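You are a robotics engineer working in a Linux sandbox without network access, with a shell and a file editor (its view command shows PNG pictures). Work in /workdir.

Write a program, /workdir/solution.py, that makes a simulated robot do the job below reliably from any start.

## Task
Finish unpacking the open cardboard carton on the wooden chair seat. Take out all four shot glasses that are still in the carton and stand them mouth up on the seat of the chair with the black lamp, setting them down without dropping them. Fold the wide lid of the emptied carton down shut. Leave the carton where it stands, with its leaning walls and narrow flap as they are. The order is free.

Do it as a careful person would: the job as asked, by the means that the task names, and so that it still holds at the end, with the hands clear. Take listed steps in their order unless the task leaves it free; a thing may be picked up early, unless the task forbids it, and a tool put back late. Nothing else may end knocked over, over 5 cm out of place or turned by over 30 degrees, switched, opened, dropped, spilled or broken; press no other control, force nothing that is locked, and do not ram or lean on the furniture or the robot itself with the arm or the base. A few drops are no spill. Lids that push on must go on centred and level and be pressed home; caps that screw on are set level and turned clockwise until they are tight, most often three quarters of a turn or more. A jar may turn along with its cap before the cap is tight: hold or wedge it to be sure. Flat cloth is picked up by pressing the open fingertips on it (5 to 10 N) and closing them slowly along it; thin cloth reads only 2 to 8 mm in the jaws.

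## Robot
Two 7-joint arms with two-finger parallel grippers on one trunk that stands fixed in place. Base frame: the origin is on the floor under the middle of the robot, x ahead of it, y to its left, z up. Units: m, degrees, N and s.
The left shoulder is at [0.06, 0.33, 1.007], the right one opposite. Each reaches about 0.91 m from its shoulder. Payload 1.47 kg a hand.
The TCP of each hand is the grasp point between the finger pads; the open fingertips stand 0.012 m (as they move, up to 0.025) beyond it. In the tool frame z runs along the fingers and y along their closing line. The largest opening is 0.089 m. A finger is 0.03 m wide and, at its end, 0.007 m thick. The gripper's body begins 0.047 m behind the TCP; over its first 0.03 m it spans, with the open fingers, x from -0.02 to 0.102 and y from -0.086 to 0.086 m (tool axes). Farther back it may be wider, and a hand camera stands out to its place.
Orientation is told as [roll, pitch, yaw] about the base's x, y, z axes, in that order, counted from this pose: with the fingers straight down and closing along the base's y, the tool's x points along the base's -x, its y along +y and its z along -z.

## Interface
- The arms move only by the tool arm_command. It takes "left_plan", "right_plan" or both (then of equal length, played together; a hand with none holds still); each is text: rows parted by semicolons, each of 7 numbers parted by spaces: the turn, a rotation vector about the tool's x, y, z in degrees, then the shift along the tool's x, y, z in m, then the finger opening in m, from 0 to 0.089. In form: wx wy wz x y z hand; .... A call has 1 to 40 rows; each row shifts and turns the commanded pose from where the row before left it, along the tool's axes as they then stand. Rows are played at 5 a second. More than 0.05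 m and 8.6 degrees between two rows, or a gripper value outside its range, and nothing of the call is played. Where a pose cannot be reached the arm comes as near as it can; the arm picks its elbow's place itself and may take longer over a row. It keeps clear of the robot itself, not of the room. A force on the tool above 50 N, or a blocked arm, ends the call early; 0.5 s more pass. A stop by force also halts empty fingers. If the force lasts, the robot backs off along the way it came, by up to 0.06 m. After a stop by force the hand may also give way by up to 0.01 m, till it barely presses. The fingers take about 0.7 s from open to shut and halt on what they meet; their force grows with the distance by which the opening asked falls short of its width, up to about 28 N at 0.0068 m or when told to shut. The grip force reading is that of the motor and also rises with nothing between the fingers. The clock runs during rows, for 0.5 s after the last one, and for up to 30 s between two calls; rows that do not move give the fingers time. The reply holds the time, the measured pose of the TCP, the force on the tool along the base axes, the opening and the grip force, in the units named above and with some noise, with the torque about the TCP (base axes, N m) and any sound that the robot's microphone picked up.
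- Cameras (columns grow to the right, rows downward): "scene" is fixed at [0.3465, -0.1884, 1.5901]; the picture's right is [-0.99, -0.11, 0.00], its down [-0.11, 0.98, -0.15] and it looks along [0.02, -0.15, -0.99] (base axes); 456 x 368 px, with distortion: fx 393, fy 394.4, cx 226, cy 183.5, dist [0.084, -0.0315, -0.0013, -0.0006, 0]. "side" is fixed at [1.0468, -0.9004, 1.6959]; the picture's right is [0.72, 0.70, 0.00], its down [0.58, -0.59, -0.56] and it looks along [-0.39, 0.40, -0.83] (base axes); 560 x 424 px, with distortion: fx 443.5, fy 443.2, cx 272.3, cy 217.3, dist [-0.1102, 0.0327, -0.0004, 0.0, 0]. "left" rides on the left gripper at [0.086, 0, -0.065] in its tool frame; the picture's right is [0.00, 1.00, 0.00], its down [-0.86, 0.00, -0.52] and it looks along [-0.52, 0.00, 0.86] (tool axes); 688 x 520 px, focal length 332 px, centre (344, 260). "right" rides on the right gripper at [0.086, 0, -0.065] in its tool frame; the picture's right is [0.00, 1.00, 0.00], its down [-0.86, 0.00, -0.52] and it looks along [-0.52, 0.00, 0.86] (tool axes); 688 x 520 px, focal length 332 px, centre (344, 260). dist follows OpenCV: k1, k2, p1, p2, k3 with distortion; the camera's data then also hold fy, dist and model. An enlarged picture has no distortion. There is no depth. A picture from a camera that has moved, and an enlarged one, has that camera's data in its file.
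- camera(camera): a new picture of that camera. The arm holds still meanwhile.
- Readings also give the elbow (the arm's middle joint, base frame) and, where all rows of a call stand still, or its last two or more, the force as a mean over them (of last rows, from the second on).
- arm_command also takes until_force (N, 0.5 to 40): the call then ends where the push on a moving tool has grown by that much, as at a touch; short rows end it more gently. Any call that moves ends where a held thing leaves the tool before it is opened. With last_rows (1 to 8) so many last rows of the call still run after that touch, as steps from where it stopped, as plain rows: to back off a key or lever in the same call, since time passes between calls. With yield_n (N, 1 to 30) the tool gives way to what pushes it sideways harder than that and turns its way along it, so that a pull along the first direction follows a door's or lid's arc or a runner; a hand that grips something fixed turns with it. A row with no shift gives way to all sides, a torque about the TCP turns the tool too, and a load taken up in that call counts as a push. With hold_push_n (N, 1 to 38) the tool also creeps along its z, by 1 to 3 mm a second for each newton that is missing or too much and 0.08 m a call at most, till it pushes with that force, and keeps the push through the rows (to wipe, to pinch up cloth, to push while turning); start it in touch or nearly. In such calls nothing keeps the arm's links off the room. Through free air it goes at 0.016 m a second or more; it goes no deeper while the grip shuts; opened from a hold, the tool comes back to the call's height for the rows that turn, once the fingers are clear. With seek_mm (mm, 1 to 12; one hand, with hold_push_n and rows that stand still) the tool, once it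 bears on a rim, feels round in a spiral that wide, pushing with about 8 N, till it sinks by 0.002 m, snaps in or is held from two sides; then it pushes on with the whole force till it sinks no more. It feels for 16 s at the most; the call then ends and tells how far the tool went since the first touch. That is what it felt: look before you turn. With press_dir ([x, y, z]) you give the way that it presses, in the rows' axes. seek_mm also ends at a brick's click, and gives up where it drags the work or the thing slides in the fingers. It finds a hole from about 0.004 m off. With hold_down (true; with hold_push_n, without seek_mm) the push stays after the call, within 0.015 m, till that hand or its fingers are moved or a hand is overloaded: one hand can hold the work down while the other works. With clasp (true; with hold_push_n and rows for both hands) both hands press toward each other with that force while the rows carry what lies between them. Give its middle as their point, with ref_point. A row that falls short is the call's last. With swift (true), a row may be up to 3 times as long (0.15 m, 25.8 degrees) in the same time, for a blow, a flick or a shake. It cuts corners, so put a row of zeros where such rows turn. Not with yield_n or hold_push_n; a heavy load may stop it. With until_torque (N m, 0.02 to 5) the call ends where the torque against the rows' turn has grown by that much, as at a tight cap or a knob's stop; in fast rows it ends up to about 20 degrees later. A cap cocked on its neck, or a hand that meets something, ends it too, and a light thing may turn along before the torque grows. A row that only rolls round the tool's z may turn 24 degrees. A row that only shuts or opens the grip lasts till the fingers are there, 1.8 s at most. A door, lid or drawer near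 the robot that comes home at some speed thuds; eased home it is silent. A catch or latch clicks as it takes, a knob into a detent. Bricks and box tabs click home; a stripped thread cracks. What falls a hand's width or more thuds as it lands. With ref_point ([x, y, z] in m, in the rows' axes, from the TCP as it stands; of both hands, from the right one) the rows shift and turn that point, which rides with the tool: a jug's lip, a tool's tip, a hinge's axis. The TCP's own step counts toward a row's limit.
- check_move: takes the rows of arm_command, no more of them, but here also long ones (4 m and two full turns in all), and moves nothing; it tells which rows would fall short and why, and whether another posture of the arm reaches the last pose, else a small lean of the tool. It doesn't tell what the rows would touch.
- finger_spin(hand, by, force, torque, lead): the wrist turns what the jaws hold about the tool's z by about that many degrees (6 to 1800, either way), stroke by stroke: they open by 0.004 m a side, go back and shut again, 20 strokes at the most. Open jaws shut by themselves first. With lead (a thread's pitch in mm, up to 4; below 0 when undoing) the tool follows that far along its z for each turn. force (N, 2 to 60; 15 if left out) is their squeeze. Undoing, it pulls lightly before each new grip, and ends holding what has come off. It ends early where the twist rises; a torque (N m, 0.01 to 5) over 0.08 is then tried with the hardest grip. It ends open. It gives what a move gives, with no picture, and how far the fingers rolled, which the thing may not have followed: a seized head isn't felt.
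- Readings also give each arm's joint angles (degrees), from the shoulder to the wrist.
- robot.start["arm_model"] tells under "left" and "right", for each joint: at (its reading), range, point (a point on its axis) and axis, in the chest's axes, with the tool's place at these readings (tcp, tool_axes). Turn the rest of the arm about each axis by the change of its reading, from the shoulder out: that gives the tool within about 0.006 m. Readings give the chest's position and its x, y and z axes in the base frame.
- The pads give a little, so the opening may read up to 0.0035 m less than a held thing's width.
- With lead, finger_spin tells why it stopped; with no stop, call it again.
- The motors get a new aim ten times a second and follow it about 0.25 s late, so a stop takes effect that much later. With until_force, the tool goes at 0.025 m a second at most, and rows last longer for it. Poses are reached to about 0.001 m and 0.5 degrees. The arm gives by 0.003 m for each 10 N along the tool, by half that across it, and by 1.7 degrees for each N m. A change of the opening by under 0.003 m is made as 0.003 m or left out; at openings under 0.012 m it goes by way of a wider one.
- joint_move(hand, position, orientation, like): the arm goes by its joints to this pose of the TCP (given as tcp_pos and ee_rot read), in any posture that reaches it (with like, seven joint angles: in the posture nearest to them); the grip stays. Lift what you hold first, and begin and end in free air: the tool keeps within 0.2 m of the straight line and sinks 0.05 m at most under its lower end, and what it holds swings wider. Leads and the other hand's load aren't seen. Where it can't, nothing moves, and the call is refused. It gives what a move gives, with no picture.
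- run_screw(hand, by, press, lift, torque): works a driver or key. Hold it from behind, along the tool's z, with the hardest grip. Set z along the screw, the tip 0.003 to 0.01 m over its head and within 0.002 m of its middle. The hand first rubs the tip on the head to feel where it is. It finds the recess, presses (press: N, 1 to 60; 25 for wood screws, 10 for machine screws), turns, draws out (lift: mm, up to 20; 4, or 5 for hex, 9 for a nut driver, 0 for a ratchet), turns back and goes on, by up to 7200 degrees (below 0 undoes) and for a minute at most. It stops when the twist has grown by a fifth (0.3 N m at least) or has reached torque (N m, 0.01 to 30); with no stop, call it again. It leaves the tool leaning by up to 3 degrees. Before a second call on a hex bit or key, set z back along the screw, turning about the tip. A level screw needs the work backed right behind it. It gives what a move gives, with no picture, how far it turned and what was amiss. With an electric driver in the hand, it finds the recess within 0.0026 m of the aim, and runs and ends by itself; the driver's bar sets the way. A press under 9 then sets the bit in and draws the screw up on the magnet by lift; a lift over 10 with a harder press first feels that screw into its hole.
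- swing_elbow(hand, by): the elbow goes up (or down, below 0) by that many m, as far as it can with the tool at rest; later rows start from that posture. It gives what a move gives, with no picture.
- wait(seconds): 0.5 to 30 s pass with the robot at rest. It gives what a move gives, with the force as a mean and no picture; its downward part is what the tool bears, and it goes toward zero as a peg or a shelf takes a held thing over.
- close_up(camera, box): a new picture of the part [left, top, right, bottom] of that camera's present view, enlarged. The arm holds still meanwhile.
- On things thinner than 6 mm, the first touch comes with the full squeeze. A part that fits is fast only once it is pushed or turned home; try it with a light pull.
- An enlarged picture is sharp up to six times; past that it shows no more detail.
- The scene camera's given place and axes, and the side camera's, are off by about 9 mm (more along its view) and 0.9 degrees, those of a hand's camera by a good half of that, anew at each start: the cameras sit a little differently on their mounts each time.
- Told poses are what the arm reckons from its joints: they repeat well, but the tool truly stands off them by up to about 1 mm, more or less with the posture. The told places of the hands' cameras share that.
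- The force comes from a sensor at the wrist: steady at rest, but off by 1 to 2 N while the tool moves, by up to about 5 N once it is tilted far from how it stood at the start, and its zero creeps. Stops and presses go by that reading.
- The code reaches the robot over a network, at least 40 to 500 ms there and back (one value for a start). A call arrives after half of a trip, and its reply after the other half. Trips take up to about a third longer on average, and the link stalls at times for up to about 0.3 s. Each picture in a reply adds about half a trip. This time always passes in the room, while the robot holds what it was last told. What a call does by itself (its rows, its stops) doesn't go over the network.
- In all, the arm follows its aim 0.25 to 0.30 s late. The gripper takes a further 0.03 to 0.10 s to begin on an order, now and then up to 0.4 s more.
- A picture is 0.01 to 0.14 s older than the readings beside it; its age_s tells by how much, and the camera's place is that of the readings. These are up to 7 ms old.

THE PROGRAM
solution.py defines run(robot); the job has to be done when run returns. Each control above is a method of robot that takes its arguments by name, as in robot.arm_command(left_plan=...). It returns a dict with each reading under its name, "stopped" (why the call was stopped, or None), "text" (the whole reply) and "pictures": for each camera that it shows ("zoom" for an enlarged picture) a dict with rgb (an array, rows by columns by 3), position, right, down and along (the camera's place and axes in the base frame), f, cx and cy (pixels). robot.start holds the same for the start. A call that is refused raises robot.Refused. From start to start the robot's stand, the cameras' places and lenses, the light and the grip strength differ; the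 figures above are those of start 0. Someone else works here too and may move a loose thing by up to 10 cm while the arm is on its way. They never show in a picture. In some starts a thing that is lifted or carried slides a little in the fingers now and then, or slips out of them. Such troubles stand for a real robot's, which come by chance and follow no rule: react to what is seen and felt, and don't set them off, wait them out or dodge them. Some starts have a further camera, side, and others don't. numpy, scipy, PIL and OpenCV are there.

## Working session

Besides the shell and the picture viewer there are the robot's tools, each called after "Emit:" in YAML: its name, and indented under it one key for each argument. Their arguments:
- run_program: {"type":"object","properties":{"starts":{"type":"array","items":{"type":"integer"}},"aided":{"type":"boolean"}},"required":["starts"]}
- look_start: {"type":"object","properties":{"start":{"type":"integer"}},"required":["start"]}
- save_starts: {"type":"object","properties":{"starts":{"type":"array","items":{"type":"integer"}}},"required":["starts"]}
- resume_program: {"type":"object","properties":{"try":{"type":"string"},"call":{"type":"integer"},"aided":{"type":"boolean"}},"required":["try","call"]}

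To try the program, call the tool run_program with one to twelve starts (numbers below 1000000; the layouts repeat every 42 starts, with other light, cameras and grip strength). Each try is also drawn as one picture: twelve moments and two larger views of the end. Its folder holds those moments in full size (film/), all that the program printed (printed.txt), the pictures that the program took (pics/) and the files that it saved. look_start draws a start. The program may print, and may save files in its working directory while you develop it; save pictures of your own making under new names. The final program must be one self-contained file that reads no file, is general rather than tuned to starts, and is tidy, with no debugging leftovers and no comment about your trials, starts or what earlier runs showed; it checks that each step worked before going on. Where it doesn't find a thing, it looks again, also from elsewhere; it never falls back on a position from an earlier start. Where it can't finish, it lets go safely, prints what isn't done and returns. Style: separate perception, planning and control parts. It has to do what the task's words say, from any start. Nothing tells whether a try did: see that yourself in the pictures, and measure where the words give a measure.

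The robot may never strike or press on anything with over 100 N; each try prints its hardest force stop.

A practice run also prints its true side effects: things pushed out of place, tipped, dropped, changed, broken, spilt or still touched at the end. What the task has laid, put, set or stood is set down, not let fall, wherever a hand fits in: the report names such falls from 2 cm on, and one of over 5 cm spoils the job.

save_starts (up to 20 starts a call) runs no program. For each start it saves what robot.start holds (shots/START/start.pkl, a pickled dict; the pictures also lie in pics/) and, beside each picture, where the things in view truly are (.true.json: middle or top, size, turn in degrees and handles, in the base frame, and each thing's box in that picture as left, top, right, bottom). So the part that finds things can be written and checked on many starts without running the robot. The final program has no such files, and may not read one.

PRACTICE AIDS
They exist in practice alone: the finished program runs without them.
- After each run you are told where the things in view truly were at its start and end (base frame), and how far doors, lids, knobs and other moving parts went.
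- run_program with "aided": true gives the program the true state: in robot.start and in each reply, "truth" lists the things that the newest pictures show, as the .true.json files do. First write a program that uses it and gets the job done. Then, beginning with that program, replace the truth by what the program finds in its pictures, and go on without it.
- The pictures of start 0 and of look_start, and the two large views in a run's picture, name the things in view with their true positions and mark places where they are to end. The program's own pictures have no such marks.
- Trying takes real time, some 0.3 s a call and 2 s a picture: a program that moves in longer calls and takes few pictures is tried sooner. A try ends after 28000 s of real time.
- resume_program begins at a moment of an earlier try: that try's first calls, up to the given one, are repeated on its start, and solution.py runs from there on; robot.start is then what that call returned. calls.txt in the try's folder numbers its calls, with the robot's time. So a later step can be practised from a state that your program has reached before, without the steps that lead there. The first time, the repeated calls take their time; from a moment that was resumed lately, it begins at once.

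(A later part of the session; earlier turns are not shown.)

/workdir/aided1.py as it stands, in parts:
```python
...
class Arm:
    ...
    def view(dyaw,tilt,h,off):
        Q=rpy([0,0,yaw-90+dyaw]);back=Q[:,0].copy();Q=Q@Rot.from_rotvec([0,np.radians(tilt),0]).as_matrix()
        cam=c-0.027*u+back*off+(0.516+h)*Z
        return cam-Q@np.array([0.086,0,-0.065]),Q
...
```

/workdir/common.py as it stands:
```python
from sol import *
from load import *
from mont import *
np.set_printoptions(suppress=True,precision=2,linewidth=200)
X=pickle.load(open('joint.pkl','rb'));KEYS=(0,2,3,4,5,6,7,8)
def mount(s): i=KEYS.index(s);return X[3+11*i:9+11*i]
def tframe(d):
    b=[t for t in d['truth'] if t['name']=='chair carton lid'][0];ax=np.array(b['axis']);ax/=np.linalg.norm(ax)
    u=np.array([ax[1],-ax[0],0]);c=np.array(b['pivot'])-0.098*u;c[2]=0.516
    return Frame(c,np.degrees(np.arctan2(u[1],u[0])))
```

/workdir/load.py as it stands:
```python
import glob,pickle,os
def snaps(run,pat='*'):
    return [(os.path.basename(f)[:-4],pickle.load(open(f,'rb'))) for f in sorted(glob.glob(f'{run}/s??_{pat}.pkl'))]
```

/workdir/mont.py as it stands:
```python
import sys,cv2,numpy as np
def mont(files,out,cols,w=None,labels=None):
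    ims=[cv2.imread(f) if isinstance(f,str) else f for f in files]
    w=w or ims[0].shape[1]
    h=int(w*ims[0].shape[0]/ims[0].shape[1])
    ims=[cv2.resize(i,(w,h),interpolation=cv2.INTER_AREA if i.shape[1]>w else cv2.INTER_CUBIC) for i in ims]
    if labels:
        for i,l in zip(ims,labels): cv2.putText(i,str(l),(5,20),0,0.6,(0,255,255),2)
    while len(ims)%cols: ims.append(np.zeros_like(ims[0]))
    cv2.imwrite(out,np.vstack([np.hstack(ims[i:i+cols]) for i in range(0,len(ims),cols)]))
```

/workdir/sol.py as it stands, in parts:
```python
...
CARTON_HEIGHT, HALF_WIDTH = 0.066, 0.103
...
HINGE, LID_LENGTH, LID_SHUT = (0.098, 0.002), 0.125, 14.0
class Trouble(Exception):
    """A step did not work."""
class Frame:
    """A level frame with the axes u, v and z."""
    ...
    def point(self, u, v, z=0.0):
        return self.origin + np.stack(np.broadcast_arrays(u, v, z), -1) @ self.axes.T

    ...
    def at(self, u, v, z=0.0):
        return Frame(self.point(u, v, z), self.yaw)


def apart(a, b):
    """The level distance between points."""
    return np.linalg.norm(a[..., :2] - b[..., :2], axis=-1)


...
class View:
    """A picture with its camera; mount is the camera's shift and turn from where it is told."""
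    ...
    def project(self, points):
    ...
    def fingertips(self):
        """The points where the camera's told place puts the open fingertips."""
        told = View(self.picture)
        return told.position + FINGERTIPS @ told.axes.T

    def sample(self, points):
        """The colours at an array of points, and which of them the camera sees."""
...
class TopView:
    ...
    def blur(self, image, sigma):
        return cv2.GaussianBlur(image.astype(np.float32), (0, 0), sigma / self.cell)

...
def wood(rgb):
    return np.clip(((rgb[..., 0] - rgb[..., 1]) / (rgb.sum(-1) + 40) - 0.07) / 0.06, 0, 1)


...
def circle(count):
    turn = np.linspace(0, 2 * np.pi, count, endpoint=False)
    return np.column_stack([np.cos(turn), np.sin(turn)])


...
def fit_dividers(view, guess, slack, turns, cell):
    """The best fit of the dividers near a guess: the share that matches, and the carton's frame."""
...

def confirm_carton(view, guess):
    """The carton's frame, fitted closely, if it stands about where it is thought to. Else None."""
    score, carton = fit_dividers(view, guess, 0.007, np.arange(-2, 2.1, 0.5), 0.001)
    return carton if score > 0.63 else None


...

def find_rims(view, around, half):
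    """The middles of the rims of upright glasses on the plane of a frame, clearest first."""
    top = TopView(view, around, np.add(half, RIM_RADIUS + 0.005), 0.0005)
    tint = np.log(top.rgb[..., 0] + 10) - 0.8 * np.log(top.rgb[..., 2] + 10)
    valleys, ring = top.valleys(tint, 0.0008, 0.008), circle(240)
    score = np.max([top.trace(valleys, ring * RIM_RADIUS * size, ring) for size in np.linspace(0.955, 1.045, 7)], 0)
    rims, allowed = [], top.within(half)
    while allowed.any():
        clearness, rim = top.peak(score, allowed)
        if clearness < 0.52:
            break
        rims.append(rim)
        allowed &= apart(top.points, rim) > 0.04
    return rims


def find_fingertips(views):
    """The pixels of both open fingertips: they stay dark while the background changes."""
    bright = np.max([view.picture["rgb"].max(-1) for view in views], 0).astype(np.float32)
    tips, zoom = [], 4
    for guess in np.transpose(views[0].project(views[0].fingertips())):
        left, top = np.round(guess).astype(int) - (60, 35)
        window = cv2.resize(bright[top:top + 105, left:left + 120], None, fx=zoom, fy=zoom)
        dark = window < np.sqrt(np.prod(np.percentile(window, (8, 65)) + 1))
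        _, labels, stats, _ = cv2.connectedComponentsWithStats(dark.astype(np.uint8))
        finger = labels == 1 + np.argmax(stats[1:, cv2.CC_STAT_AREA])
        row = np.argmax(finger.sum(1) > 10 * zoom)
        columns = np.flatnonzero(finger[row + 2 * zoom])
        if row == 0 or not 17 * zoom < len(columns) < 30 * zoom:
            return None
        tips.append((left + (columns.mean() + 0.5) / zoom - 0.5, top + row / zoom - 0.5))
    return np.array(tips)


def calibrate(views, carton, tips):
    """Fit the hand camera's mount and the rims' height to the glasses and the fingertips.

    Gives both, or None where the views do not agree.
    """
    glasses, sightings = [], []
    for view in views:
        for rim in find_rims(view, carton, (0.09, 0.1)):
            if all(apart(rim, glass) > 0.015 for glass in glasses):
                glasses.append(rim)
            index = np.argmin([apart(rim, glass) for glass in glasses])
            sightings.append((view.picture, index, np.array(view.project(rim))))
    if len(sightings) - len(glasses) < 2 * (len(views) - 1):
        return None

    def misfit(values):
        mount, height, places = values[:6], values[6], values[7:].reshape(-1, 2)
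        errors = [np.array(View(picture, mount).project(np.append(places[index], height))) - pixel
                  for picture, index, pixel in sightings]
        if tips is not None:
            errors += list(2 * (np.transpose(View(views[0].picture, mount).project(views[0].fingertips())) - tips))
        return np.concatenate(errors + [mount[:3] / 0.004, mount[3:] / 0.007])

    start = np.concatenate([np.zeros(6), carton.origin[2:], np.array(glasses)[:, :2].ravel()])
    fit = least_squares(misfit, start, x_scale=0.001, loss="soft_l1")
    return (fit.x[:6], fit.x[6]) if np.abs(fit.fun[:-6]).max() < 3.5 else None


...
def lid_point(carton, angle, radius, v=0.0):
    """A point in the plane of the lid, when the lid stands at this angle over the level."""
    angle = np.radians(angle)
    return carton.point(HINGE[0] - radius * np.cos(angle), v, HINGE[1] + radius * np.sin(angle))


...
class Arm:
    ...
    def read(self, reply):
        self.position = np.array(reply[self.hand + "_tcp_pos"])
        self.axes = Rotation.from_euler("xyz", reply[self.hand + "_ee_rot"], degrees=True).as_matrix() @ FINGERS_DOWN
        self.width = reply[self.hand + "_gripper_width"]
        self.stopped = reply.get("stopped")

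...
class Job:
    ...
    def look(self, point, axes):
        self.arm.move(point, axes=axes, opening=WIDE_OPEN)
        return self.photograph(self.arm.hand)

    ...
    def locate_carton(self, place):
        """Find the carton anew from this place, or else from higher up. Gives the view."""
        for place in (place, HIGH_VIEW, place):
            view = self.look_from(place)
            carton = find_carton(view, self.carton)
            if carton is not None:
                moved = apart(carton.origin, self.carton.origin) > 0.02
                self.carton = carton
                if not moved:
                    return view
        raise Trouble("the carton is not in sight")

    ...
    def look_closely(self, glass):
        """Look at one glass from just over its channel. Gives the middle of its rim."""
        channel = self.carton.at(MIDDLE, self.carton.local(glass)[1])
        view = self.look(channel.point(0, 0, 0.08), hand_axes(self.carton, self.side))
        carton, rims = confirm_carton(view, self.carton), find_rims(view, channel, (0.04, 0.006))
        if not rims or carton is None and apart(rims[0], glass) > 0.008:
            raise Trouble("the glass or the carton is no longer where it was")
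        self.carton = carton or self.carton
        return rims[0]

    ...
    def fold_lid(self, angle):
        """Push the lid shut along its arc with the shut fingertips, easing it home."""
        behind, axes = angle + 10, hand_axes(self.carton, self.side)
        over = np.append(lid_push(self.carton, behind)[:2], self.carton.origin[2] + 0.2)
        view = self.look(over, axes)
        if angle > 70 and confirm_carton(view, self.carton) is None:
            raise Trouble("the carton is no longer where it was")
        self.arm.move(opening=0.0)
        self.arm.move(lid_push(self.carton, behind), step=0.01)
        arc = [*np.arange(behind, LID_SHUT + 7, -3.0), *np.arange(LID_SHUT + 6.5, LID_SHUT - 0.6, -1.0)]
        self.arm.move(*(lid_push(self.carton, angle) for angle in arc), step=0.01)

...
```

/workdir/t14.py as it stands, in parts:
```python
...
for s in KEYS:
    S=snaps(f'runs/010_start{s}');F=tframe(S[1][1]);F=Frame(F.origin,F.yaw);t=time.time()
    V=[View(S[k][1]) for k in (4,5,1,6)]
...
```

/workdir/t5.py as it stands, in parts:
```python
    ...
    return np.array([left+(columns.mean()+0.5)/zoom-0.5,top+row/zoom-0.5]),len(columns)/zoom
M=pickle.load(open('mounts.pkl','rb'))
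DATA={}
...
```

View /workdir/view/a.png

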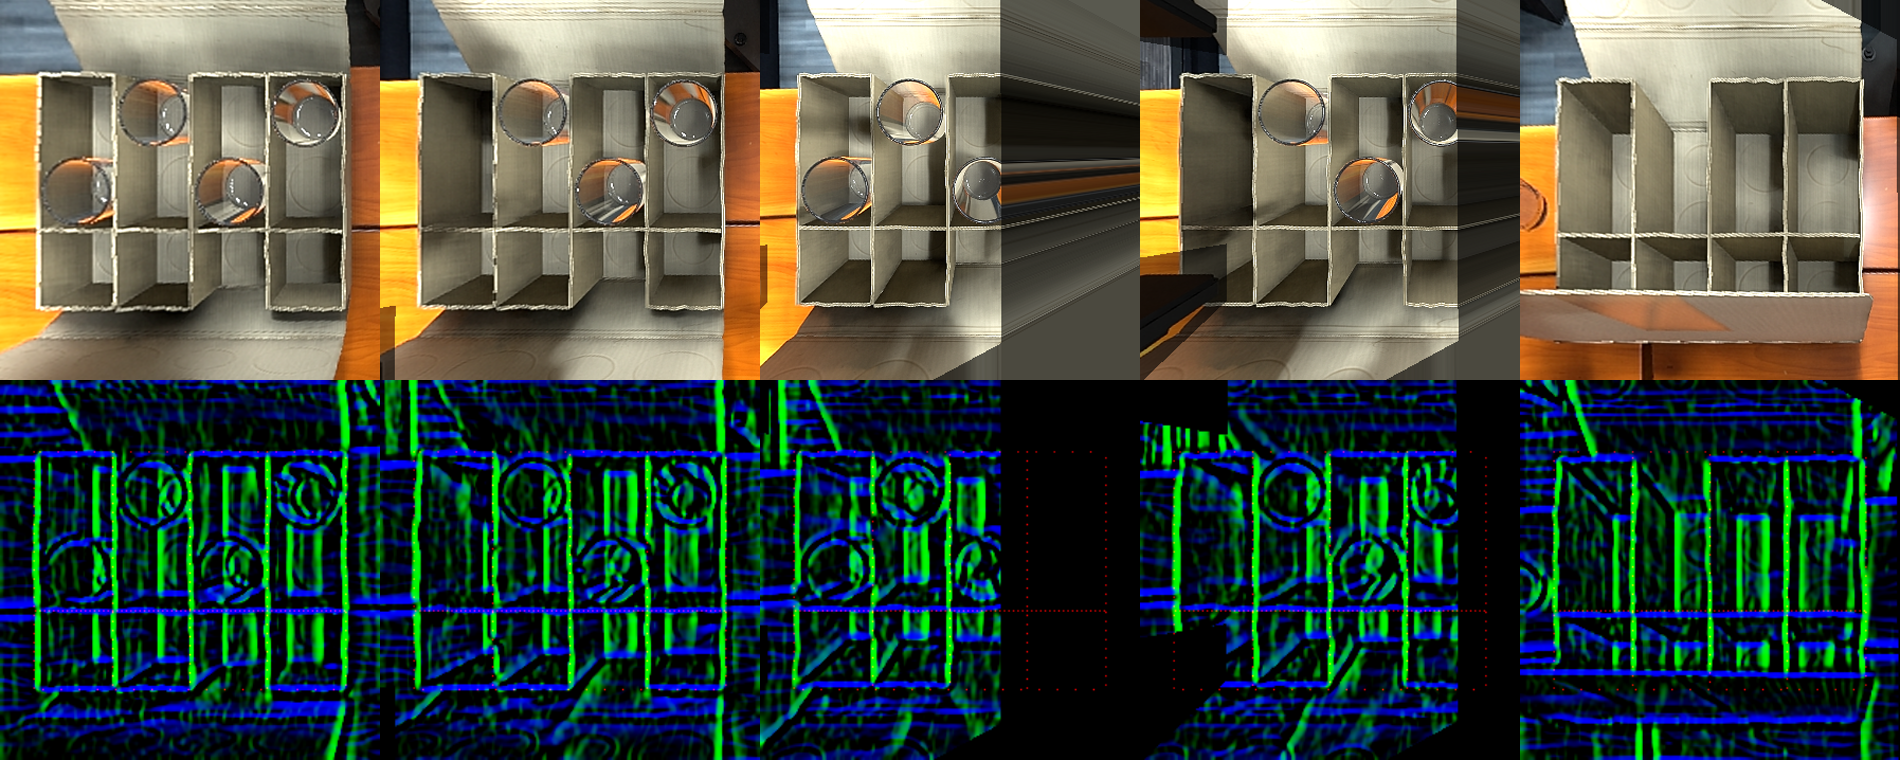

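```bash
cd /workdir && cat > t20.py <<'E'
from common import *
import pickle
np.set_printoptions(suppress=True,precision=2,linewidth=200)
G=np.array([[0.377,0.031,.516],[0.522,-0.044,.516],[0.451,0.031,.516],[0.448,-0.044,.516]])
m=np.array([-0.0003,0,-0.0077,0.0032,0.0118,0.0053]);F=Frame([0.4697,0.012,0.5177],44)
obs=[]
for k in (6,8,10,20):
    p=pickle.load(open(f'runs/011_start10/c{k:03d}.pkl','rb'))
    print({a:b for a,b in p.items() if a not in('rgb',)})
    v=View(p,m)
    for r in find_rims(v,F,(0.09,0.1)):
        i=np.argmin(apart(G,r));obs.append((p,i,np.array(v.project(r))))
for mode in ('mount','f','fk'):
    def res(x):
        out=[]
        for p,i,px in obs:
            q=dict(p,f=p['f']*(1+(x[6] if mode!='mount' else 0)),dist=np.array([x[7] if mode=='fk' else 0,0,0,0,0]))
            out.append(np.array(View(q,x[:6]).project(G[i]))-px)
        return np.concatenate(out+[x[:3]/0.02,x[3:6]/0.03,x[6:]/0.2])
    f=least_squares(res,np.zeros(8),x_scale=.001)
    print(mode,f.x[:3]*1000,np.degrees(f.x[3:6]),f.x[6:]*100,np.sqrt((f.fun[:-8]**2).mean()))
E
python t20.py; cat runs/011_start10/pics/*right.json | head -40; ls runs/011_start10/pics | head
```

```text
{'position': array([ 0.45, -0.01,  0.76]), 'right': array([0.72, 0.7 , 0.01]), 'down': array([ 0.7 , -0.72,  0.02]), 'along': array([ 0.02, -0.01, -1.  ]), 'f': 331.8, 'cx': 344.0, 'cy': 260.0, 'age_s': 0.045, 'truth': None}
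{'position': array([0.38, 0.06, 0.75]), 'right': array([0.72, 0.7 , 0.01]), 'down': array([ 0.59, -0.62,  0.52]), 'along': array([ 0.36, -0.37, -0.86]), 'f': 331.8, 'cx': 344.0, 'cy': 260.0, 'age_s': 0.035, 'truth': None}
{'position': array([0.36, 0.08, 0.85]), 'right': array([0.72, 0.7 , 0.  ]), 'down': array([ 0.59, -0.61,  0.52]), 'along': array([ 0.36, -0.37, -0.85]), 'f': 331.8, 'cx': 344.0, 'cy': 260.0, 'age_s': 0.035, 'truth': None}
{'position': array([0.44, 0.  , 0.66]), 'right': array([ 0.72,  0.69, -0.  ]), 'down': array([ 0.59, -0.62,  0.52]), 'along': array([ 0.36, -0.37, -0.86]), 'f': 331.8, 'cx': 344.0, 'cy': 260.0, 'age_s': 0.031, 'truth': None}
mount [ -2.27  -0.02 -13.11] [0.18 0.64 0.52] [0. 0.] 0.4294405288382601
f [ -2.25  -0.14 -12.68] [0.15 0.63 0.52] [-0.24  0.  ] 0.42799168125602
fk [ -2.26  -0.26 -11.81] [0.12 0.64 0.52] [-0.48 -0.85] 0.4265063610146958
{"position": [0.256, -0.1897, 0.8761], "right": [-0.0001, 1.0, -0.0032], "down": [0.8562, 0.0017, 0.5166], "along": [0.5166, -0.0026, -0.8562], "f": 331.8, "cx": 344.0, "cy": 260.0, "age_s": 0.05}{"position": [0.3551, 0.0879, 0.8556], "right": [0.7198, 0.6942, -0.0031], "down": [0.5952, -0.6149, 0.5174], "along": [0.3573, -0.3742, -0.8558], "f": 331.8, "cx": 344.0, "cy": 260.0, "age_s": 0.025}{"position": [0.4511, -0.0116, 0.7603], "right": [0.7152, 0.6989, 0.0086], "down": [0.6986, -0.7151, 0.0224], "along": [0.0219, -0.0101, -0.9997], "f": 331.8, "cx": 344.0, "cy": 260.0, "age_s": 0.045}{"position": [0.3834, 0.0589, 0.7492], "right": [0.7183, 0.6957, 0.0056], "down": [0.5936, -0.6169, 0.5169], "along": [0.363, -0.368, -0.8561], "f": 331.8, "cx": 344.0, "cy": 260.0, "age_s": 0.035}{"position": [0.3614, 0.0814, 0.8493], "right": [0.7187, 0.6953, 0.0027], "down": [0.5929, -0.6148, 0.5201], "along":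 [0.3633, -0.3721, -0.8541], "f": 331.8, "cx": 344.0, "cy": 260.0, "age_s": 0.035}{"position": [0.5282, -0.0904, 0.8003], "right": [0.7174, 0.6966, 0.0032], "down": [0.595, -0.6151, 0.5173], "along": [0.3623, -0.3692, -0.8558], "f": 331.8, "cx": 344.0, "cy": 260.0, "age_s": 0.042}{"position": [0.527, -0.0911, 0.8071], "right": [0.7188, 0.6952, 0.0027], "down": [0.5932, -0.6153, 0.5191], "along": [0.3626, -0.3716, -0.8547], "f": 331.8, "cx": 344.0, "cy": 260.0, "age_s": 0.052}{"position": [0.3813, 0.06, 0.757], "right": [0.7178, 0.6962, -0.0046], "down": [0.596, -0.611, 0.521], "along": [0.36, -0.3767, -0.8535], "f": 331.8, "cx": 344.0, "cy": 260.0, "age_s": 0.027}{"position": [0.3615, 0.0818, 0.8574], "right": [0.718, 0.696, -0.0034], "down": [0.5951, -0.6112, 0.5217], "along": [0.3611, -0.3766, -0.8531], "f": 331.8, "cx": 344.0, "cy": 260.0, "age_s": 0.026}{"position": [0.443, 0.0014, 0.6635], "right": [0.7197, 0.6943, -0.0016], "down": [0.5946, -0.6151, 0.5178], "along": [0.3585, -0.3736, -0.8555], "f": 331.8, "cx": 344.0, "cy": 260.0, "age_s": 0.031}{"position": [0.4442, 0.0021, 0.6627], "right": [0.7198, 0.6942, 0.0021], "down": [0.5927, -0.6162, 0.5186], "along": [0.3613, -0.372, -0.855], "f": 331.8, "cx": 344.0, "cy": 260.0, "age_s": 0.03}{"position": [0.4437, 0.0023, 0.6624], "right": [0.7204, 0.6937, -0.0042], "down": [0.5932, -0.6129, 0.522], "along": [0.3596, -0.3785, -0.8529], "f": 331.8, "cx": 344.0, "cy": 260.0, "age_s": 0.03}{"position": [0.5259, -0.0862, 0.8074], "right": [0.7204, 0.6935, 0.0011], "down": [0.5923, -0.616, 0.5194], "along": [0.3609, -0.3735, -0.8545], "f": 331.8, "cx": 344.0, "cy": 260.0, "age_s": 0.047}{"position": [0.3806, 0.0646, 0.7569], "right": [0.7146, 0.6995, 0.001], "down": [0.597, -0.6104, 0.5205], "along": [0.3647, -0.3713, -0.8538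], "f": 331.8, "cx": 344.0, "cy": 260.0, "age_s": 0.025}{"position": [0.3587, 0.0872, 0.8573], "right": [0.7157, 0.6984, -0.0029], "down": [0.5975, -0.6099, 0.5207], "along": [0.3619, -0.3744, -0.8538], "f": 331.8, "cx": 344.0, "cy": 260.0, "age_s": 0.045}{"position": [0.4081, 0.0375, 0.6624], "right": [0.7171, 0.6969, -0.0039], "down": [0.5985, -0.6129, 0.516], "along": [0.3572, -0.3723, -0.8566], "f": 331.8, "cx": 344.0, "cy": 260.0, "age_s": 0.027}{"position": [0.408, 0.0378, 0.6618], "right": [0.7223, 0.6917, 0.0054], "down": [0.5897, -0.6197, 0.5179], "along": [0.3614, -0.3708, -0.8555], "f": 331.8, "cx": 344.0, "cy": 260.0, "age_s": 0.038}{"position": [0.5274, -0.0866, 0.8078], "right": [0.7166, 0.6975, 0.0017], "down": [0.5958, -0.6135, 0.5184], "along": [0.3627, -0.3705, -0.8552], "f": 331.8, "cx": 344.0, "cy": 260.0, "age_s": 0.038}{"position": [0.38, 0.0652, 0.7578], "right": [0.7161, 0.698, 0.0017], "down": [0.5957, -0.6124, 0.5197], "along": [0.3638, -0.3711, -0.8544], "f": 331.8, "cx": 344.0, "cy": 260.0, "age_s": 0.036}{"position": [0.3596, 0.0863, 0.8576], "right": [0.7158, 0.6983, 0.0013], "down": [0.5961, -0.612, 0.5197], "along": [0.3638, -0.3713, -0.8543], "f": 331.8, "cx": 344.0, "cy": 260.0, "age_s": 0.026}{"position": [0.3719, 0.0761, 0.6636], "right": [0.7218, 0.6922, -0.0034], "down": [0.5931, -0.6159, 0.5186], "along": [0.3569, -0.3763, -0.855], "f": 331.8, "cx": 344.0, "cy": 260.0, "age_s": 0.044}{"position": [0.3715, 0.0761, 0.6623], "right": [0.7177, 0.6963, -0.0053], "down": [0.5951, -0.6092, 0.5242], "along": [0.3618, -0.3794, -0.8516], "f": 331.8, "cx": 344.0, "cy": 260.0, "age_s": 0.026}{"position": [0.5262, -0.085, 0.8074], "right": [0.7174, 0.6967, -0.0], "down": [0.5951, -0.6129, 0.5199], "along": [0.3622, -0.373, -0.8543], "f": 331.8,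 "cx": 344.0, "cy": 260.0, "age_s": 0.041}{"position": [0.3813, 0.0654, 0.7578], "right": [0.7177, 0.6963, -0.0007], "down": [0.5951, -0.6128, 0.5199], "along": [0.3617, -0.3736, -0.8542], "f": 331.8, "cx": 344.0, "cy": 260.0, "age_s": 0.025}{"position": [0.3603, 0.0872, 0.8578], "right": [0.7174, 0.6966, -0.0008], "down": [0.5951, -0.6124, 0.5204], "along": [0.362, -0.3739, -0.8539], "f": 331.8, "cx": 344.0, "cy": 260.0, "age_s": 0.052}{"position": [0.3369, 0.1109, 0.6628], "right": [0.7187, 0.6953, 0.002], "down": [0.5947, -0.6162, 0.5163], "along": [0.3601, -0.3699, -0.8564], "f": 331.8, "cx": 344.0, "cy": 260.0, "age_s": 0.051}{"position": [0.3364, 0.1108, 0.6632], "right": [0.7191, 0.6949, 0.0035], "down": [0.5943, -0.6176, 0.5152], "along": [0.3601, -0.3684, -0.8571], "f": 331.8, "cx": 344.0, "cy": 260.0, "age_s": 0.03}{"position": [0.5264, -0.0848, 0.8079], "right": [0.7198, 0.6942, 0.0], "down": [0.5941, -0.6159, 0.5174], "along": [0.3591, -0.3723, -0.8558], "f": 331.8, "cx": 344.0, "cy": 260.0, "age_s": 0.056}{"position": [0.3807, 0.0655, 0.7576], "right": [0.7196, 0.6943, -0.0003], "down": [0.594, -0.6155, 0.5181], "along": [0.3595, -0.3729, -0.8554], "f": 331.8, "cx": 344.0, "cy": 260.0, "age_s": 0.03}{"position": [0.3597, 0.0873, 0.857], "right": [0.7197, 0.6943, -0.0007], "down": [0.5941, -0.6153, 0.5181], "along": [0.3592, -0.3733, -0.8553], "f": 331.8, "cx": 344.0, "cy": 260.0, "age_s": 0.028}{"position": [0.36, 0.0881, 0.8571], "right": [0.7195, 0.6945, -0.0007], "down": [0.5943, -0.6151, 0.5182], "along": [0.3595, -0.3732, -0.8552], "f": 331.8, "cx": 344.0, "cy": 260.0, "age_s": 0.05}{"position": [0.4952, 0.1572, 0.7834], "right": [0.7196, 0.6944, -0.0005], "down": [0.5942, -0.6154, 0.518], "along": [0.3594, -0.373, -0.8554], "f": 331.8, "cx": 344.0, "cy":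 260.0, "age_s": 0.042}{"position": [0.3609, 0.0861, 0.857], "right": [0.7198, 0.6942, 0.0004], "down": [0.5934, -0.6156, 0.5186], "along": [0.3602, -0.3731, -0.855], "f": 331.8, "cx": 344.0, "cy": 260.0, "age_s": 0.052}{"position": [0.3602, 0.088, 0.858], "right": [0.7195, 0.6945, -0.0004], "down": [0.594, -0.615, 0.5185], "along": [0.3599, -0.3733, -0.8551], "f": 331.8, "cx": 344.0, "cy": 260.0, "age_s": 0.042}{"position": [0.4949, 0.1565, 0.7826], "right": [0.7193, 0.6947, -0.0029], "down": [0.5957, -0.6146, 0.5171], "along": [0.3575, -0.3737, -0.8559], "f": 331.8, "cx": 344.0, "cy": 260.0, "age_s": 0.023}{"position": [0.3616, 0.0875, 0.8578], "right": [0.7198, 0.6942, -0.0006], "down": [0.5939, -0.6154, 0.5182], "along": [0.3594, -0.3734, -0.8553], "f": 331.8, "cx": 344.0, "cy": 260.0, "age_s": 0.051}{"position": [0.3601, 0.0868, 0.8577], "right": [0.7197, 0.6943, -0.0004], "down": [0.594, -0.6154, 0.5182], "along": [0.3596, -0.3732, -0.8553], "f": 331.8, "cx": 344.0, "cy": 260.0, "age_s": 0.043}{"position": [0.4953, 0.1564, 0.7834], "right": [0.7196, 0.6944, -0.0033], "down": [0.5953, -0.6145, 0.5176], "along": [0.3574, -0.3745, -0.8556], "f": 331.8, "cx": 344.0, "cy": 260.0, "age_s": 0.039}{"position": [0.3601, 0.0871, 0.8569], "right": [0.7157, 0.6984, 0.0042], "down": [0.5952, -0.613, 0.5197], "along": [0.3656, -0.3693, -0.8544], "f": 331.8, "cx": 344.0, "cy": 260.0, "age_s": 0.053}{"position": [0.3602, 0.087, 0.8571], "right": [0.7143, 0.6998, 0.0033], "down": [0.5967, -0.6115, 0.5197], "along": [0.3657, -0.3692, -0.8544], "f": 331.8, "cx": 344.0, "cy": 260.0, "age_s": 0.042}{"position": [0.4942, 0.156, 0.7818], "right": [0.714, 0.7001, 0.0008], "down": [0.5981, -0.6106, 0.5189], "along": [0.3638, -0.37, -0.8548], "f": 331.8, "cx": 344.0, "cy": 260.0, "age_s": 0.024}{"position":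 [0.3607, 0.0877, 0.8571], "right": [0.7173, 0.6968, 0.0009], "down": [0.5951, -0.6134, 0.5193], "along": [0.3623, -0.3719, -0.8546], "f": 331.8, "cx": 344.0, "cy": 260.0, "age_s": 0.041}000_left.json
000_left.png
000_right.json
000_right.png
000_scene.json
000_scene.png
000_side.json
000_side.png
005_right.json
005_right.png
```

```bash
cd /workdir && cat > t21.py <<'E'
from common import *
import pickle
def show(P,lab):
    V=[View(p) for p in P]
    tips=find_fingertips(V)
    b=np.max([p['rgb'] for p in P],0)[...,::-1]
    out=[]
    for x,y in tips:
        x0,y0=int(x)-50,int(y)-25
        w=cv2.resize((255*(b[y0:y0+80,x0:x0+100]/255.)**0.6).astype('u1'),None,fx=4,fy=4,interpolation=cv2.INTER_CUBIC)
        cv2.circle(w,(int((x-x0+.5)*4),int((y-y0+.5)*4)),2,(0,0,255),-1);cv2.putText(w,lab,(5,20),0,0.6,(0,255,255),2);out.append(w)
    return out
ims=show([pickle.load(open(f'runs/011_start10/c{k:03d}.pkl','rb')) for k in (6,8,10,12)],'10')
for s in (0,2,8):
    S=snaps(f'runs/010_start{s}');ims+=show([S[k][1] for k in (4,5,1,6)],str(s))
mont(ims,'view/a.png',4)
print(X[:3]);[print(s,X[3+11*i:14+11*i]*1000) for i,s in enumerate(KEYS)]
print(pickle.load(open('mounts.pkl','rb')))
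E
python t21.py; grep -l joint.pkl *.py
```

```text
[0.02 0.05 0.01]
0 [ 0.93 -1.57  0.4  -1.89 -2.74  3.29 -0.91  0.55 -0.04  0.59 -2.62]
2 [-1.31 -0.47  7.42  2.63  4.   12.8  -0.5   0.35  0.15  0.41 -2.18]
3 [ 3.08  0.44  5.69 -5.82  8.95  5.76 -0.72 -0.85  0.34 -0.01 -4.23]
4 [ 2.81  0.23  4.22  2.95  3.58  0.48 -0.75  0.08  0.26  1.26 -1.3 ]
5 [-4.68 -3.8   5.04 12.6   6.28  1.58  0.2   0.22  0.31  3.35 -3.25]
6 [-1.37 -0.08  2.96  3.7   2.62  1.7  -0.34 -0.83  0.11  0.77 -2.43]
7 [-3.05 -5.52  1.95  7.3  -0.14 -3.26  1.09 -0.79 -0.28  2.5   4.97]
8 [ 2.28  0.09 -1.85  2.09  8.32  5.79 -0.51  0.6   0.26 -0.62 -2.02]
{0: array([-0.  , -0.  ,  0.  , -0.  ,  0.  ,  0.  ,  0.52,  0.34, -0.19,  0.39, -0.35,  0.39, -0.25,  0.33, -0.3 ]), 2: array([-0.  , -0.  ,  0.01,  0.  ,  0.01,  0.01,  0.52,  0.34,  0.07,  0.49, -0.01,  0.41,  0.07,  0.41, -0.01]), 3: array([ 0.  ,  0.  ,  0.  , -0.01,  0.01,  0.  ,  0.52,  0.34, -0.2 ,  0.39, -0.35,  0.39, -0.25,  0.33, -0.3 ]), 4: array([ 0.  ,  0.  ,  0.  ,  0.  ,  0.01,  0.  ,  0.52,  0.38,  0.03,  0.52, -0.04,  0.45,  0.03,  0.45, -0.04]), 5: array([-0.01, -0.  ,  0.  ,  0.01,  0.01,  0.01,  0.52,  0.34,  0.07,  0.49, -0.01,  0.42,  0.07,  0.41, -0.01]), 6: array([-0.  ,  0.  ,  0.  ,  0.  ,  0.01,  0.  ,  0.52,  0.34, -0.2 ,  0.39, -0.35,  0.39, -0.25,  0.34, -0.3 ]), 7: array([-0.  , -0.01,  0.  ,  0.01,  0.  , -0.  ,  0.52,  0.38,  0.03,  0.52, -0.04,  0.45,  0.03,  0.45, -0.04]), 8: array([ 0.  , -0.  , -0.  ,  0.  ,  0.01,  0.  ,  0.52,  0.34,  0.07,  0.49, -0.01,  0.41,  0.07,  0.41, -0.01])}
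common.py
t6.py
```

View /workdir/view/a.png

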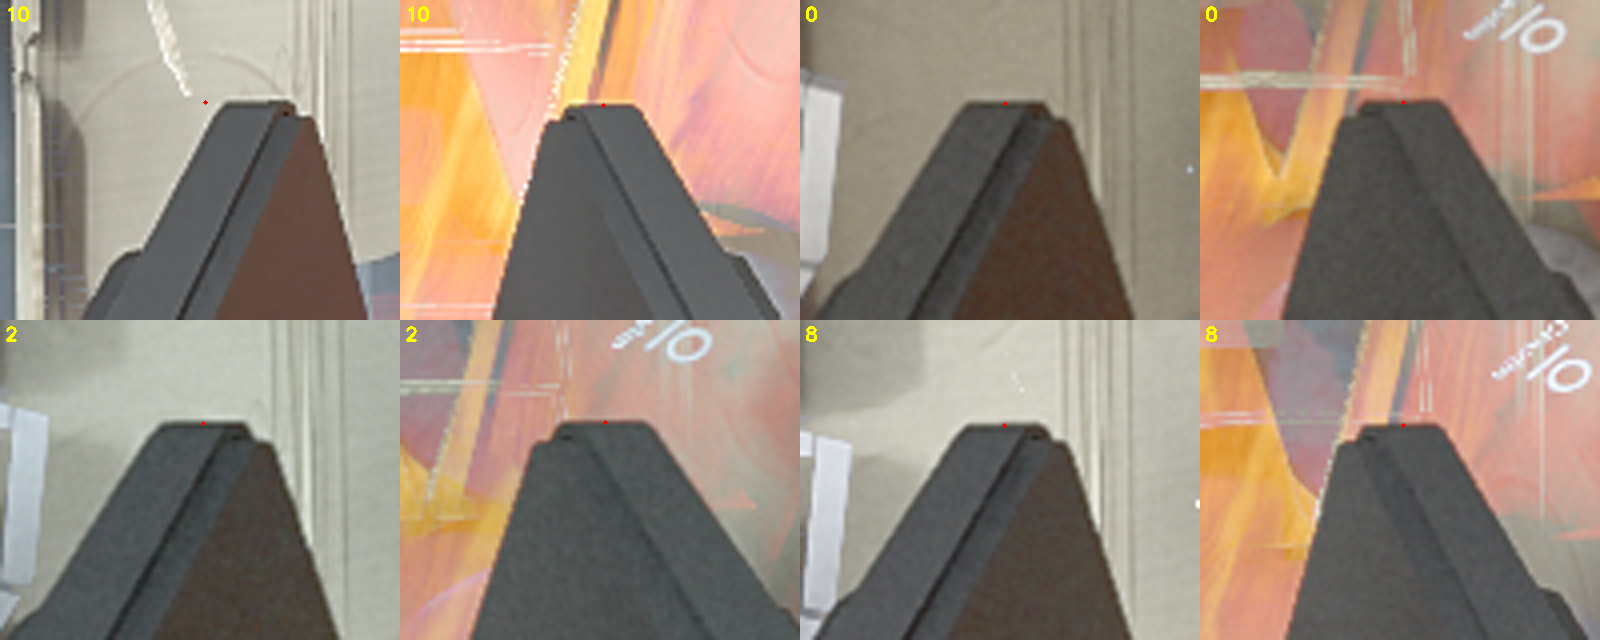

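```bash
cd /workdir && python - <<'E'
s=open('sol.py').read()
a=s.index('def find_fingertips(');b=s.index('def calibrate(')
new='''def find_fingertips(views):
    """The pixels of both open fingertips, which stay dark while the background changes. None if unseen."""
    level = np.log(np.max([view.picture["rgb"].max(-1) for view in views], 0).astype(np.float32) + 5)
    tips, zoom = [], 4
    for guess in np.transpose(views[0].project(views[0].fingertips())):
        left, top = np.round(guess).astype(int) - (75, 50)
        window = cv2.resize(level[top:top + 110, left:left + 150], None, fx=zoom, fy=zoom)
        smooth = cv2.blur(window, (3 * zoom, 3 * zoom))
        inside, outside = ([np.roll(smooth, (-zoom * y, -zoom * x), (0, 1)) for x, y in offsets] for offsets in (
            ((-6, 0), (0, 0), (6, 0), (-9, 10), (9, 10)), ((-18, -3), (-6, -6), (0, -6), (6, -6), (18, -3))))
        finger, background = np.max(inside, 0), np.min(outside, 0)
        contrast = (background - finger)[8 * zoom:-12 * zoom, 20 * zoom:-20 * zoom]
        row, column = np.add(np.unravel_index(np.argmax(contrast), contrast.shape), (8 * zoom, 20 * zoom))
        dark = window < (finger + background)[row, column] / 2
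        row -= np.argmin(dark[row::-1, column]) - 1
        line = dark[row + 2 * zoom]
        first, last = column - np.argmin(line[column::-1]), column + np.argmin(line[column:])
        if contrast.max() < 0.25 or not 16 * zoom < last - first < 30 * zoom:
            return None
        tips.append((left + (first + last + 1) / 2 / zoom - 0.5, top + row / zoom - 0.5))
        print('dbg',round(contrast.max(),2),(last-first)/zoom,tips[-1])
    return np.array(tips)


'''
s=s[:a]+new+s[b:]
open('sol.py','w').write(s)
E
cat > t22.py <<'E'
from common import *
import pickle
print(10,find_fingertips([View(pickle.load(open(f'runs/011_start10/c{k:03d}.pkl','rb'))) for k in (6,8,10,12)]).ravel())
for s in KEYS:
    S=snaps(f'runs/010_start{s}');print(s,find_fingertips([View(S[k][1]) for k in (4,5,1,6)]).ravel())
E
python t22.py | sed 's/np.float64//g'
```

```text
dbg 1.16 19.5 ((203.875), (330.0))
dbg 1.46 19.75 ((489.25), (327.75))
10 [203.88 330.   489.25 327.75]
dbg 1.05 22.75 ((180.75), (338.0))
dbg 1.39 23.25 ((502.25), (337.0))
0 [180.75 338.   502.25 337.  ]
dbg 1.29 24.0 ((174.375), (343.0))
dbg 1.27 24.75 ((520.75), (338.75))
2 [174.38 343.   520.75 338.75]
dbg 1.02 25.0 ((159.125), (334.75))
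dbg 1.24 25.0 ((498.875), (331.75))
3 [159.12 334.75 498.88 331.75]
dbg 1.42 23.75 ((164.75), (336.0))
dbg 1.58 24.5 ((499.375), (335.75))
4 [164.75 336.   499.38 335.75]
dbg 1.38 23.0 ((188.125), (354.5))
dbg 1.57 24.75 ((526.75), (353.75))
5 [188.12 354.5  526.75 353.75]
dbg 1.01 23.25 ((181.75), (336.5))
dbg 1.2 23.75 ((512.5), (335.75))
6 [181.75 336.5  512.5  335.75]
dbg 1.45 22.0 ((189.625), (355.25))
dbg 1.56 23.5 ((517.375), (356.0))
7 [189.62 355.25 517.38 356.  ]
dbg 1.34 22.75 ((175.5), (332.5))
dbg 1.26 21.5 ((490.125), (330.75))
8 [175.5  332.5  490.12 330.75]
```

```bash
cd /workdir && python - <<'E'
s=open('sol.py').read()
s=s.replace("        print('dbg',round(contrast.max(),2),(last-first)/zoom,tips[-1])\n","")
s=s.replace("[mount[:3] / 0.004, mount[3:] / 0.007]","[mount[:3] / (0.003, 0.003, 0.006), mount[3:] / 0.007]")
a=s.index('def confirm_carton(');b=s.index('def find_rims(')
new='''def refine_carton(view, guess):
    return fit_dividers(view, guess, 0.007, np.arange(-2, 2.1, 0.5), 0.001)


def find_carton(view, guess, rises=(0.0,)):
    """The carton in a hand's picture, also if it is no longer where it was. None if unseen."""
    fits = [fit_dividers(view, guess.at(0, 0, rise), 0.13, np.arange(-36, 37, 1.5), 0.002) for rise in rises]
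    score, carton = refine_carton(view, max(fits, key=lambda fit: fit[0])[1])
    return carton if score > (0.45 if carton.near(guess, 0.02) else 0.63) else None


'''
s=s[:a]+new+s[b:]
s=s.replace('''        return Frame(self.point(u, v, z), self.yaw)
''','''        return Frame(self.point(u, v, z), self.yaw)

    def near(self, other, slack):
        """Whether the frames agree this well over the size of a hand."""
        return apart(self.origin, other.origin) < slack and 0.1 * np.linalg.norm(self.u - other.u) < slack
''')
s=s.replace('''                moved = apart(carton.origin, self.carton.origin) > 0.02
                self.carton = carton
                if not moved:
                    return view''','''                before, self.carton = self.carton, carton
                if carton.near(before, 0.02):
                    return view''')
s=s.replace('''        carton, rims = confirm_carton(view, self.carton), find_rims(view, channel, (0.04, 0.006))
        if not rims or carton is None and apart(rims[0], glass) > 0.008:
            raise Trouble("the glass or the carton is no longer where it was")
        self.carton = carton or self.carton
        return rims[0]''','''        (score, carton), rims = refine_carton(view, self.carton), find_rims(view, channel, (0.04, 0.006))
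        if not rims or score < 0.6 and apart(rims[0], glass) > 0.012:
            raise Trouble("the glass or the carton is no longer where it was")
        self.carton = carton if score >= 0.6 else self.carton
        return rims[0]''')
s=s.replace('''        view = self.look(over, axes)
        if angle > 70 and confirm_carton(view, self.carton) is None:
            raise Trouble("the carton is no longer where it was")''','''        carton = find_carton(self.look(over, axes), self.carton)
        if angle > 70 and (carton is None or not carton.near(self.carton, 0.008)):
            raise Trouble("the carton is no longer where it was")''')
open('sol.py','w').write(s)
E
cat > t23.py <<'E'
from common import *
import sol
def lidscore(view, carton):
    angles = np.arange(LID_SHUT - 8, 125, 0.5)[:, None]
    across, outward = np.linspace(-0.1, 0.1, 40), np.linspace(0.04, LID_LENGTH - 0.005, 20)
    def contrast(outline):
        (inner, seen), (outer, _) = (view.sample(outline(grow)) for grow in (-0.003, 0.003))
        step = np.abs(np.log(inner + 10) - np.log(outer + 10)).max(-1)
        return (np.tanh(step / 0.3) * (1 - wood(inner)) * seen).mean(1)
    sides = [contrast(lambda grow: lid_point(carton, angles, outward, side * (HALF_WIDTH + 0.001 + grow))) for side in (-1, 1)]
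    e=contrast(lambda grow: lid_point(carton, angles, LID_LENGTH + grow, across))
    score=sum(sides)/2*e;i=np.argmax(score)
    return angles[i,0],np.array([score[i],sides[0][i],sides[1][i],e[i],score[np.abs(angles[:,0]-angles[i,0])>8].max()])
ims=[]
for s in KEYS:
    S=snaps(f'runs/010_start{s}');F=tframe(S[1][1]);m=mount(s)
    print(s,*[lidscore(View(S[k][1],m),F) for k in (1,26,27)])
    if s in (3,0,5):
      for k,a in ((1,86),(27,14)):
        v=View(S[k][1],m);im=S[k][1]['rgb'][...,::-1].copy()
        for r,vv in ((0,-.104),(.125,-.104),(.125,.104),(0,.104)):
            x,y=v.project(lid_point(F,a,r,vv));cv2.circle(im,(int(x+.5),int(y+.5)),3,(0,0,255),1)
        ims.append(im)
mont(ims[::2]+ims[1::2],'view/a.png',3,w=640)
E
python t23.py | sed 's/np.float64//g'
```

```text
0 ((86.5), array([0.42, 0.  , 1.  , 0.85, 0.23], dtype=float32)) ((14.0), array([0.91, 0.84, 1.  , 1.  , 0.03], dtype=float32)) ((14.0), array([0.99, 0.99, 1.  , 0.99, 0.08], dtype=float32))
2 ((87.0), array([0.78, 0.86, 1.  , 0.84, 0.3 ], dtype=float32)) ((14.5), array([0.91, 0.98, 1.  , 0.92, 0.38], dtype=float32)) ((14.5), array([0.95, 0.99, 1.  , 0.96, 0.42], dtype=float32))
3 ((86.5), array([0.62, 0.45, 1.  , 0.85, 0.29], dtype=float32)) ((15.0), array([0.87, 0.77, 1.  , 0.99, 0.49], dtype=float32)) ((16.0), array([0.99, 0.99, 1.  , 1.  , 0.61], dtype=float32))
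4 ((86.5), array([0.51, 0.37, 1.  , 0.75, 0.27], dtype=float32)) ((14.5), array([0.83, 1.  , 1.  , 0.83, 0.32], dtype=float32)) ((14.5), array([0.97, 0.99, 1.  , 0.98, 0.53], dtype=float32))
5 ((87.0), array([0.82, 0.74, 1.  , 0.94, 0.28], dtype=float32)) ((15.5), array([0.8 , 0.92, 1.  , 0.83, 0.3 ], dtype=float32)) ((16.5), array([0.94, 0.98, 1.  , 0.95, 0.4 ], dtype=float32))
6 ((86.5), array([0.7 , 0.65, 1.  , 0.85, 0.31], dtype=float32)) ((15.5), array([0.92, 0.88, 1.  , 0.98, 0.43], dtype=float32)) ((15.5), array([0.99, 1.  , 1.  , 0.99, 0.45], dtype=float32))
7 ((87.0), array([0.73, 0.66, 1.  , 0.87, 0.32], dtype=float32)) ((15.5), array([0.79, 0.93, 1.  , 0.82, 0.26], dtype=float32)) ((15.0), array([0.96, 0.96, 1.  , 0.98, 0.26], dtype=float32))
8 ((87.0), array([0.42, 0.01, 1.  , 0.82, 0.18], dtype=float32)) ((14.0), array([0.93, 0.98, 1.  , 0.94, 0.05], dtype=float32)) ((14.0), array([0.95, 0.98, 1.  , 0.96, 0.09], dtype=float32))
```

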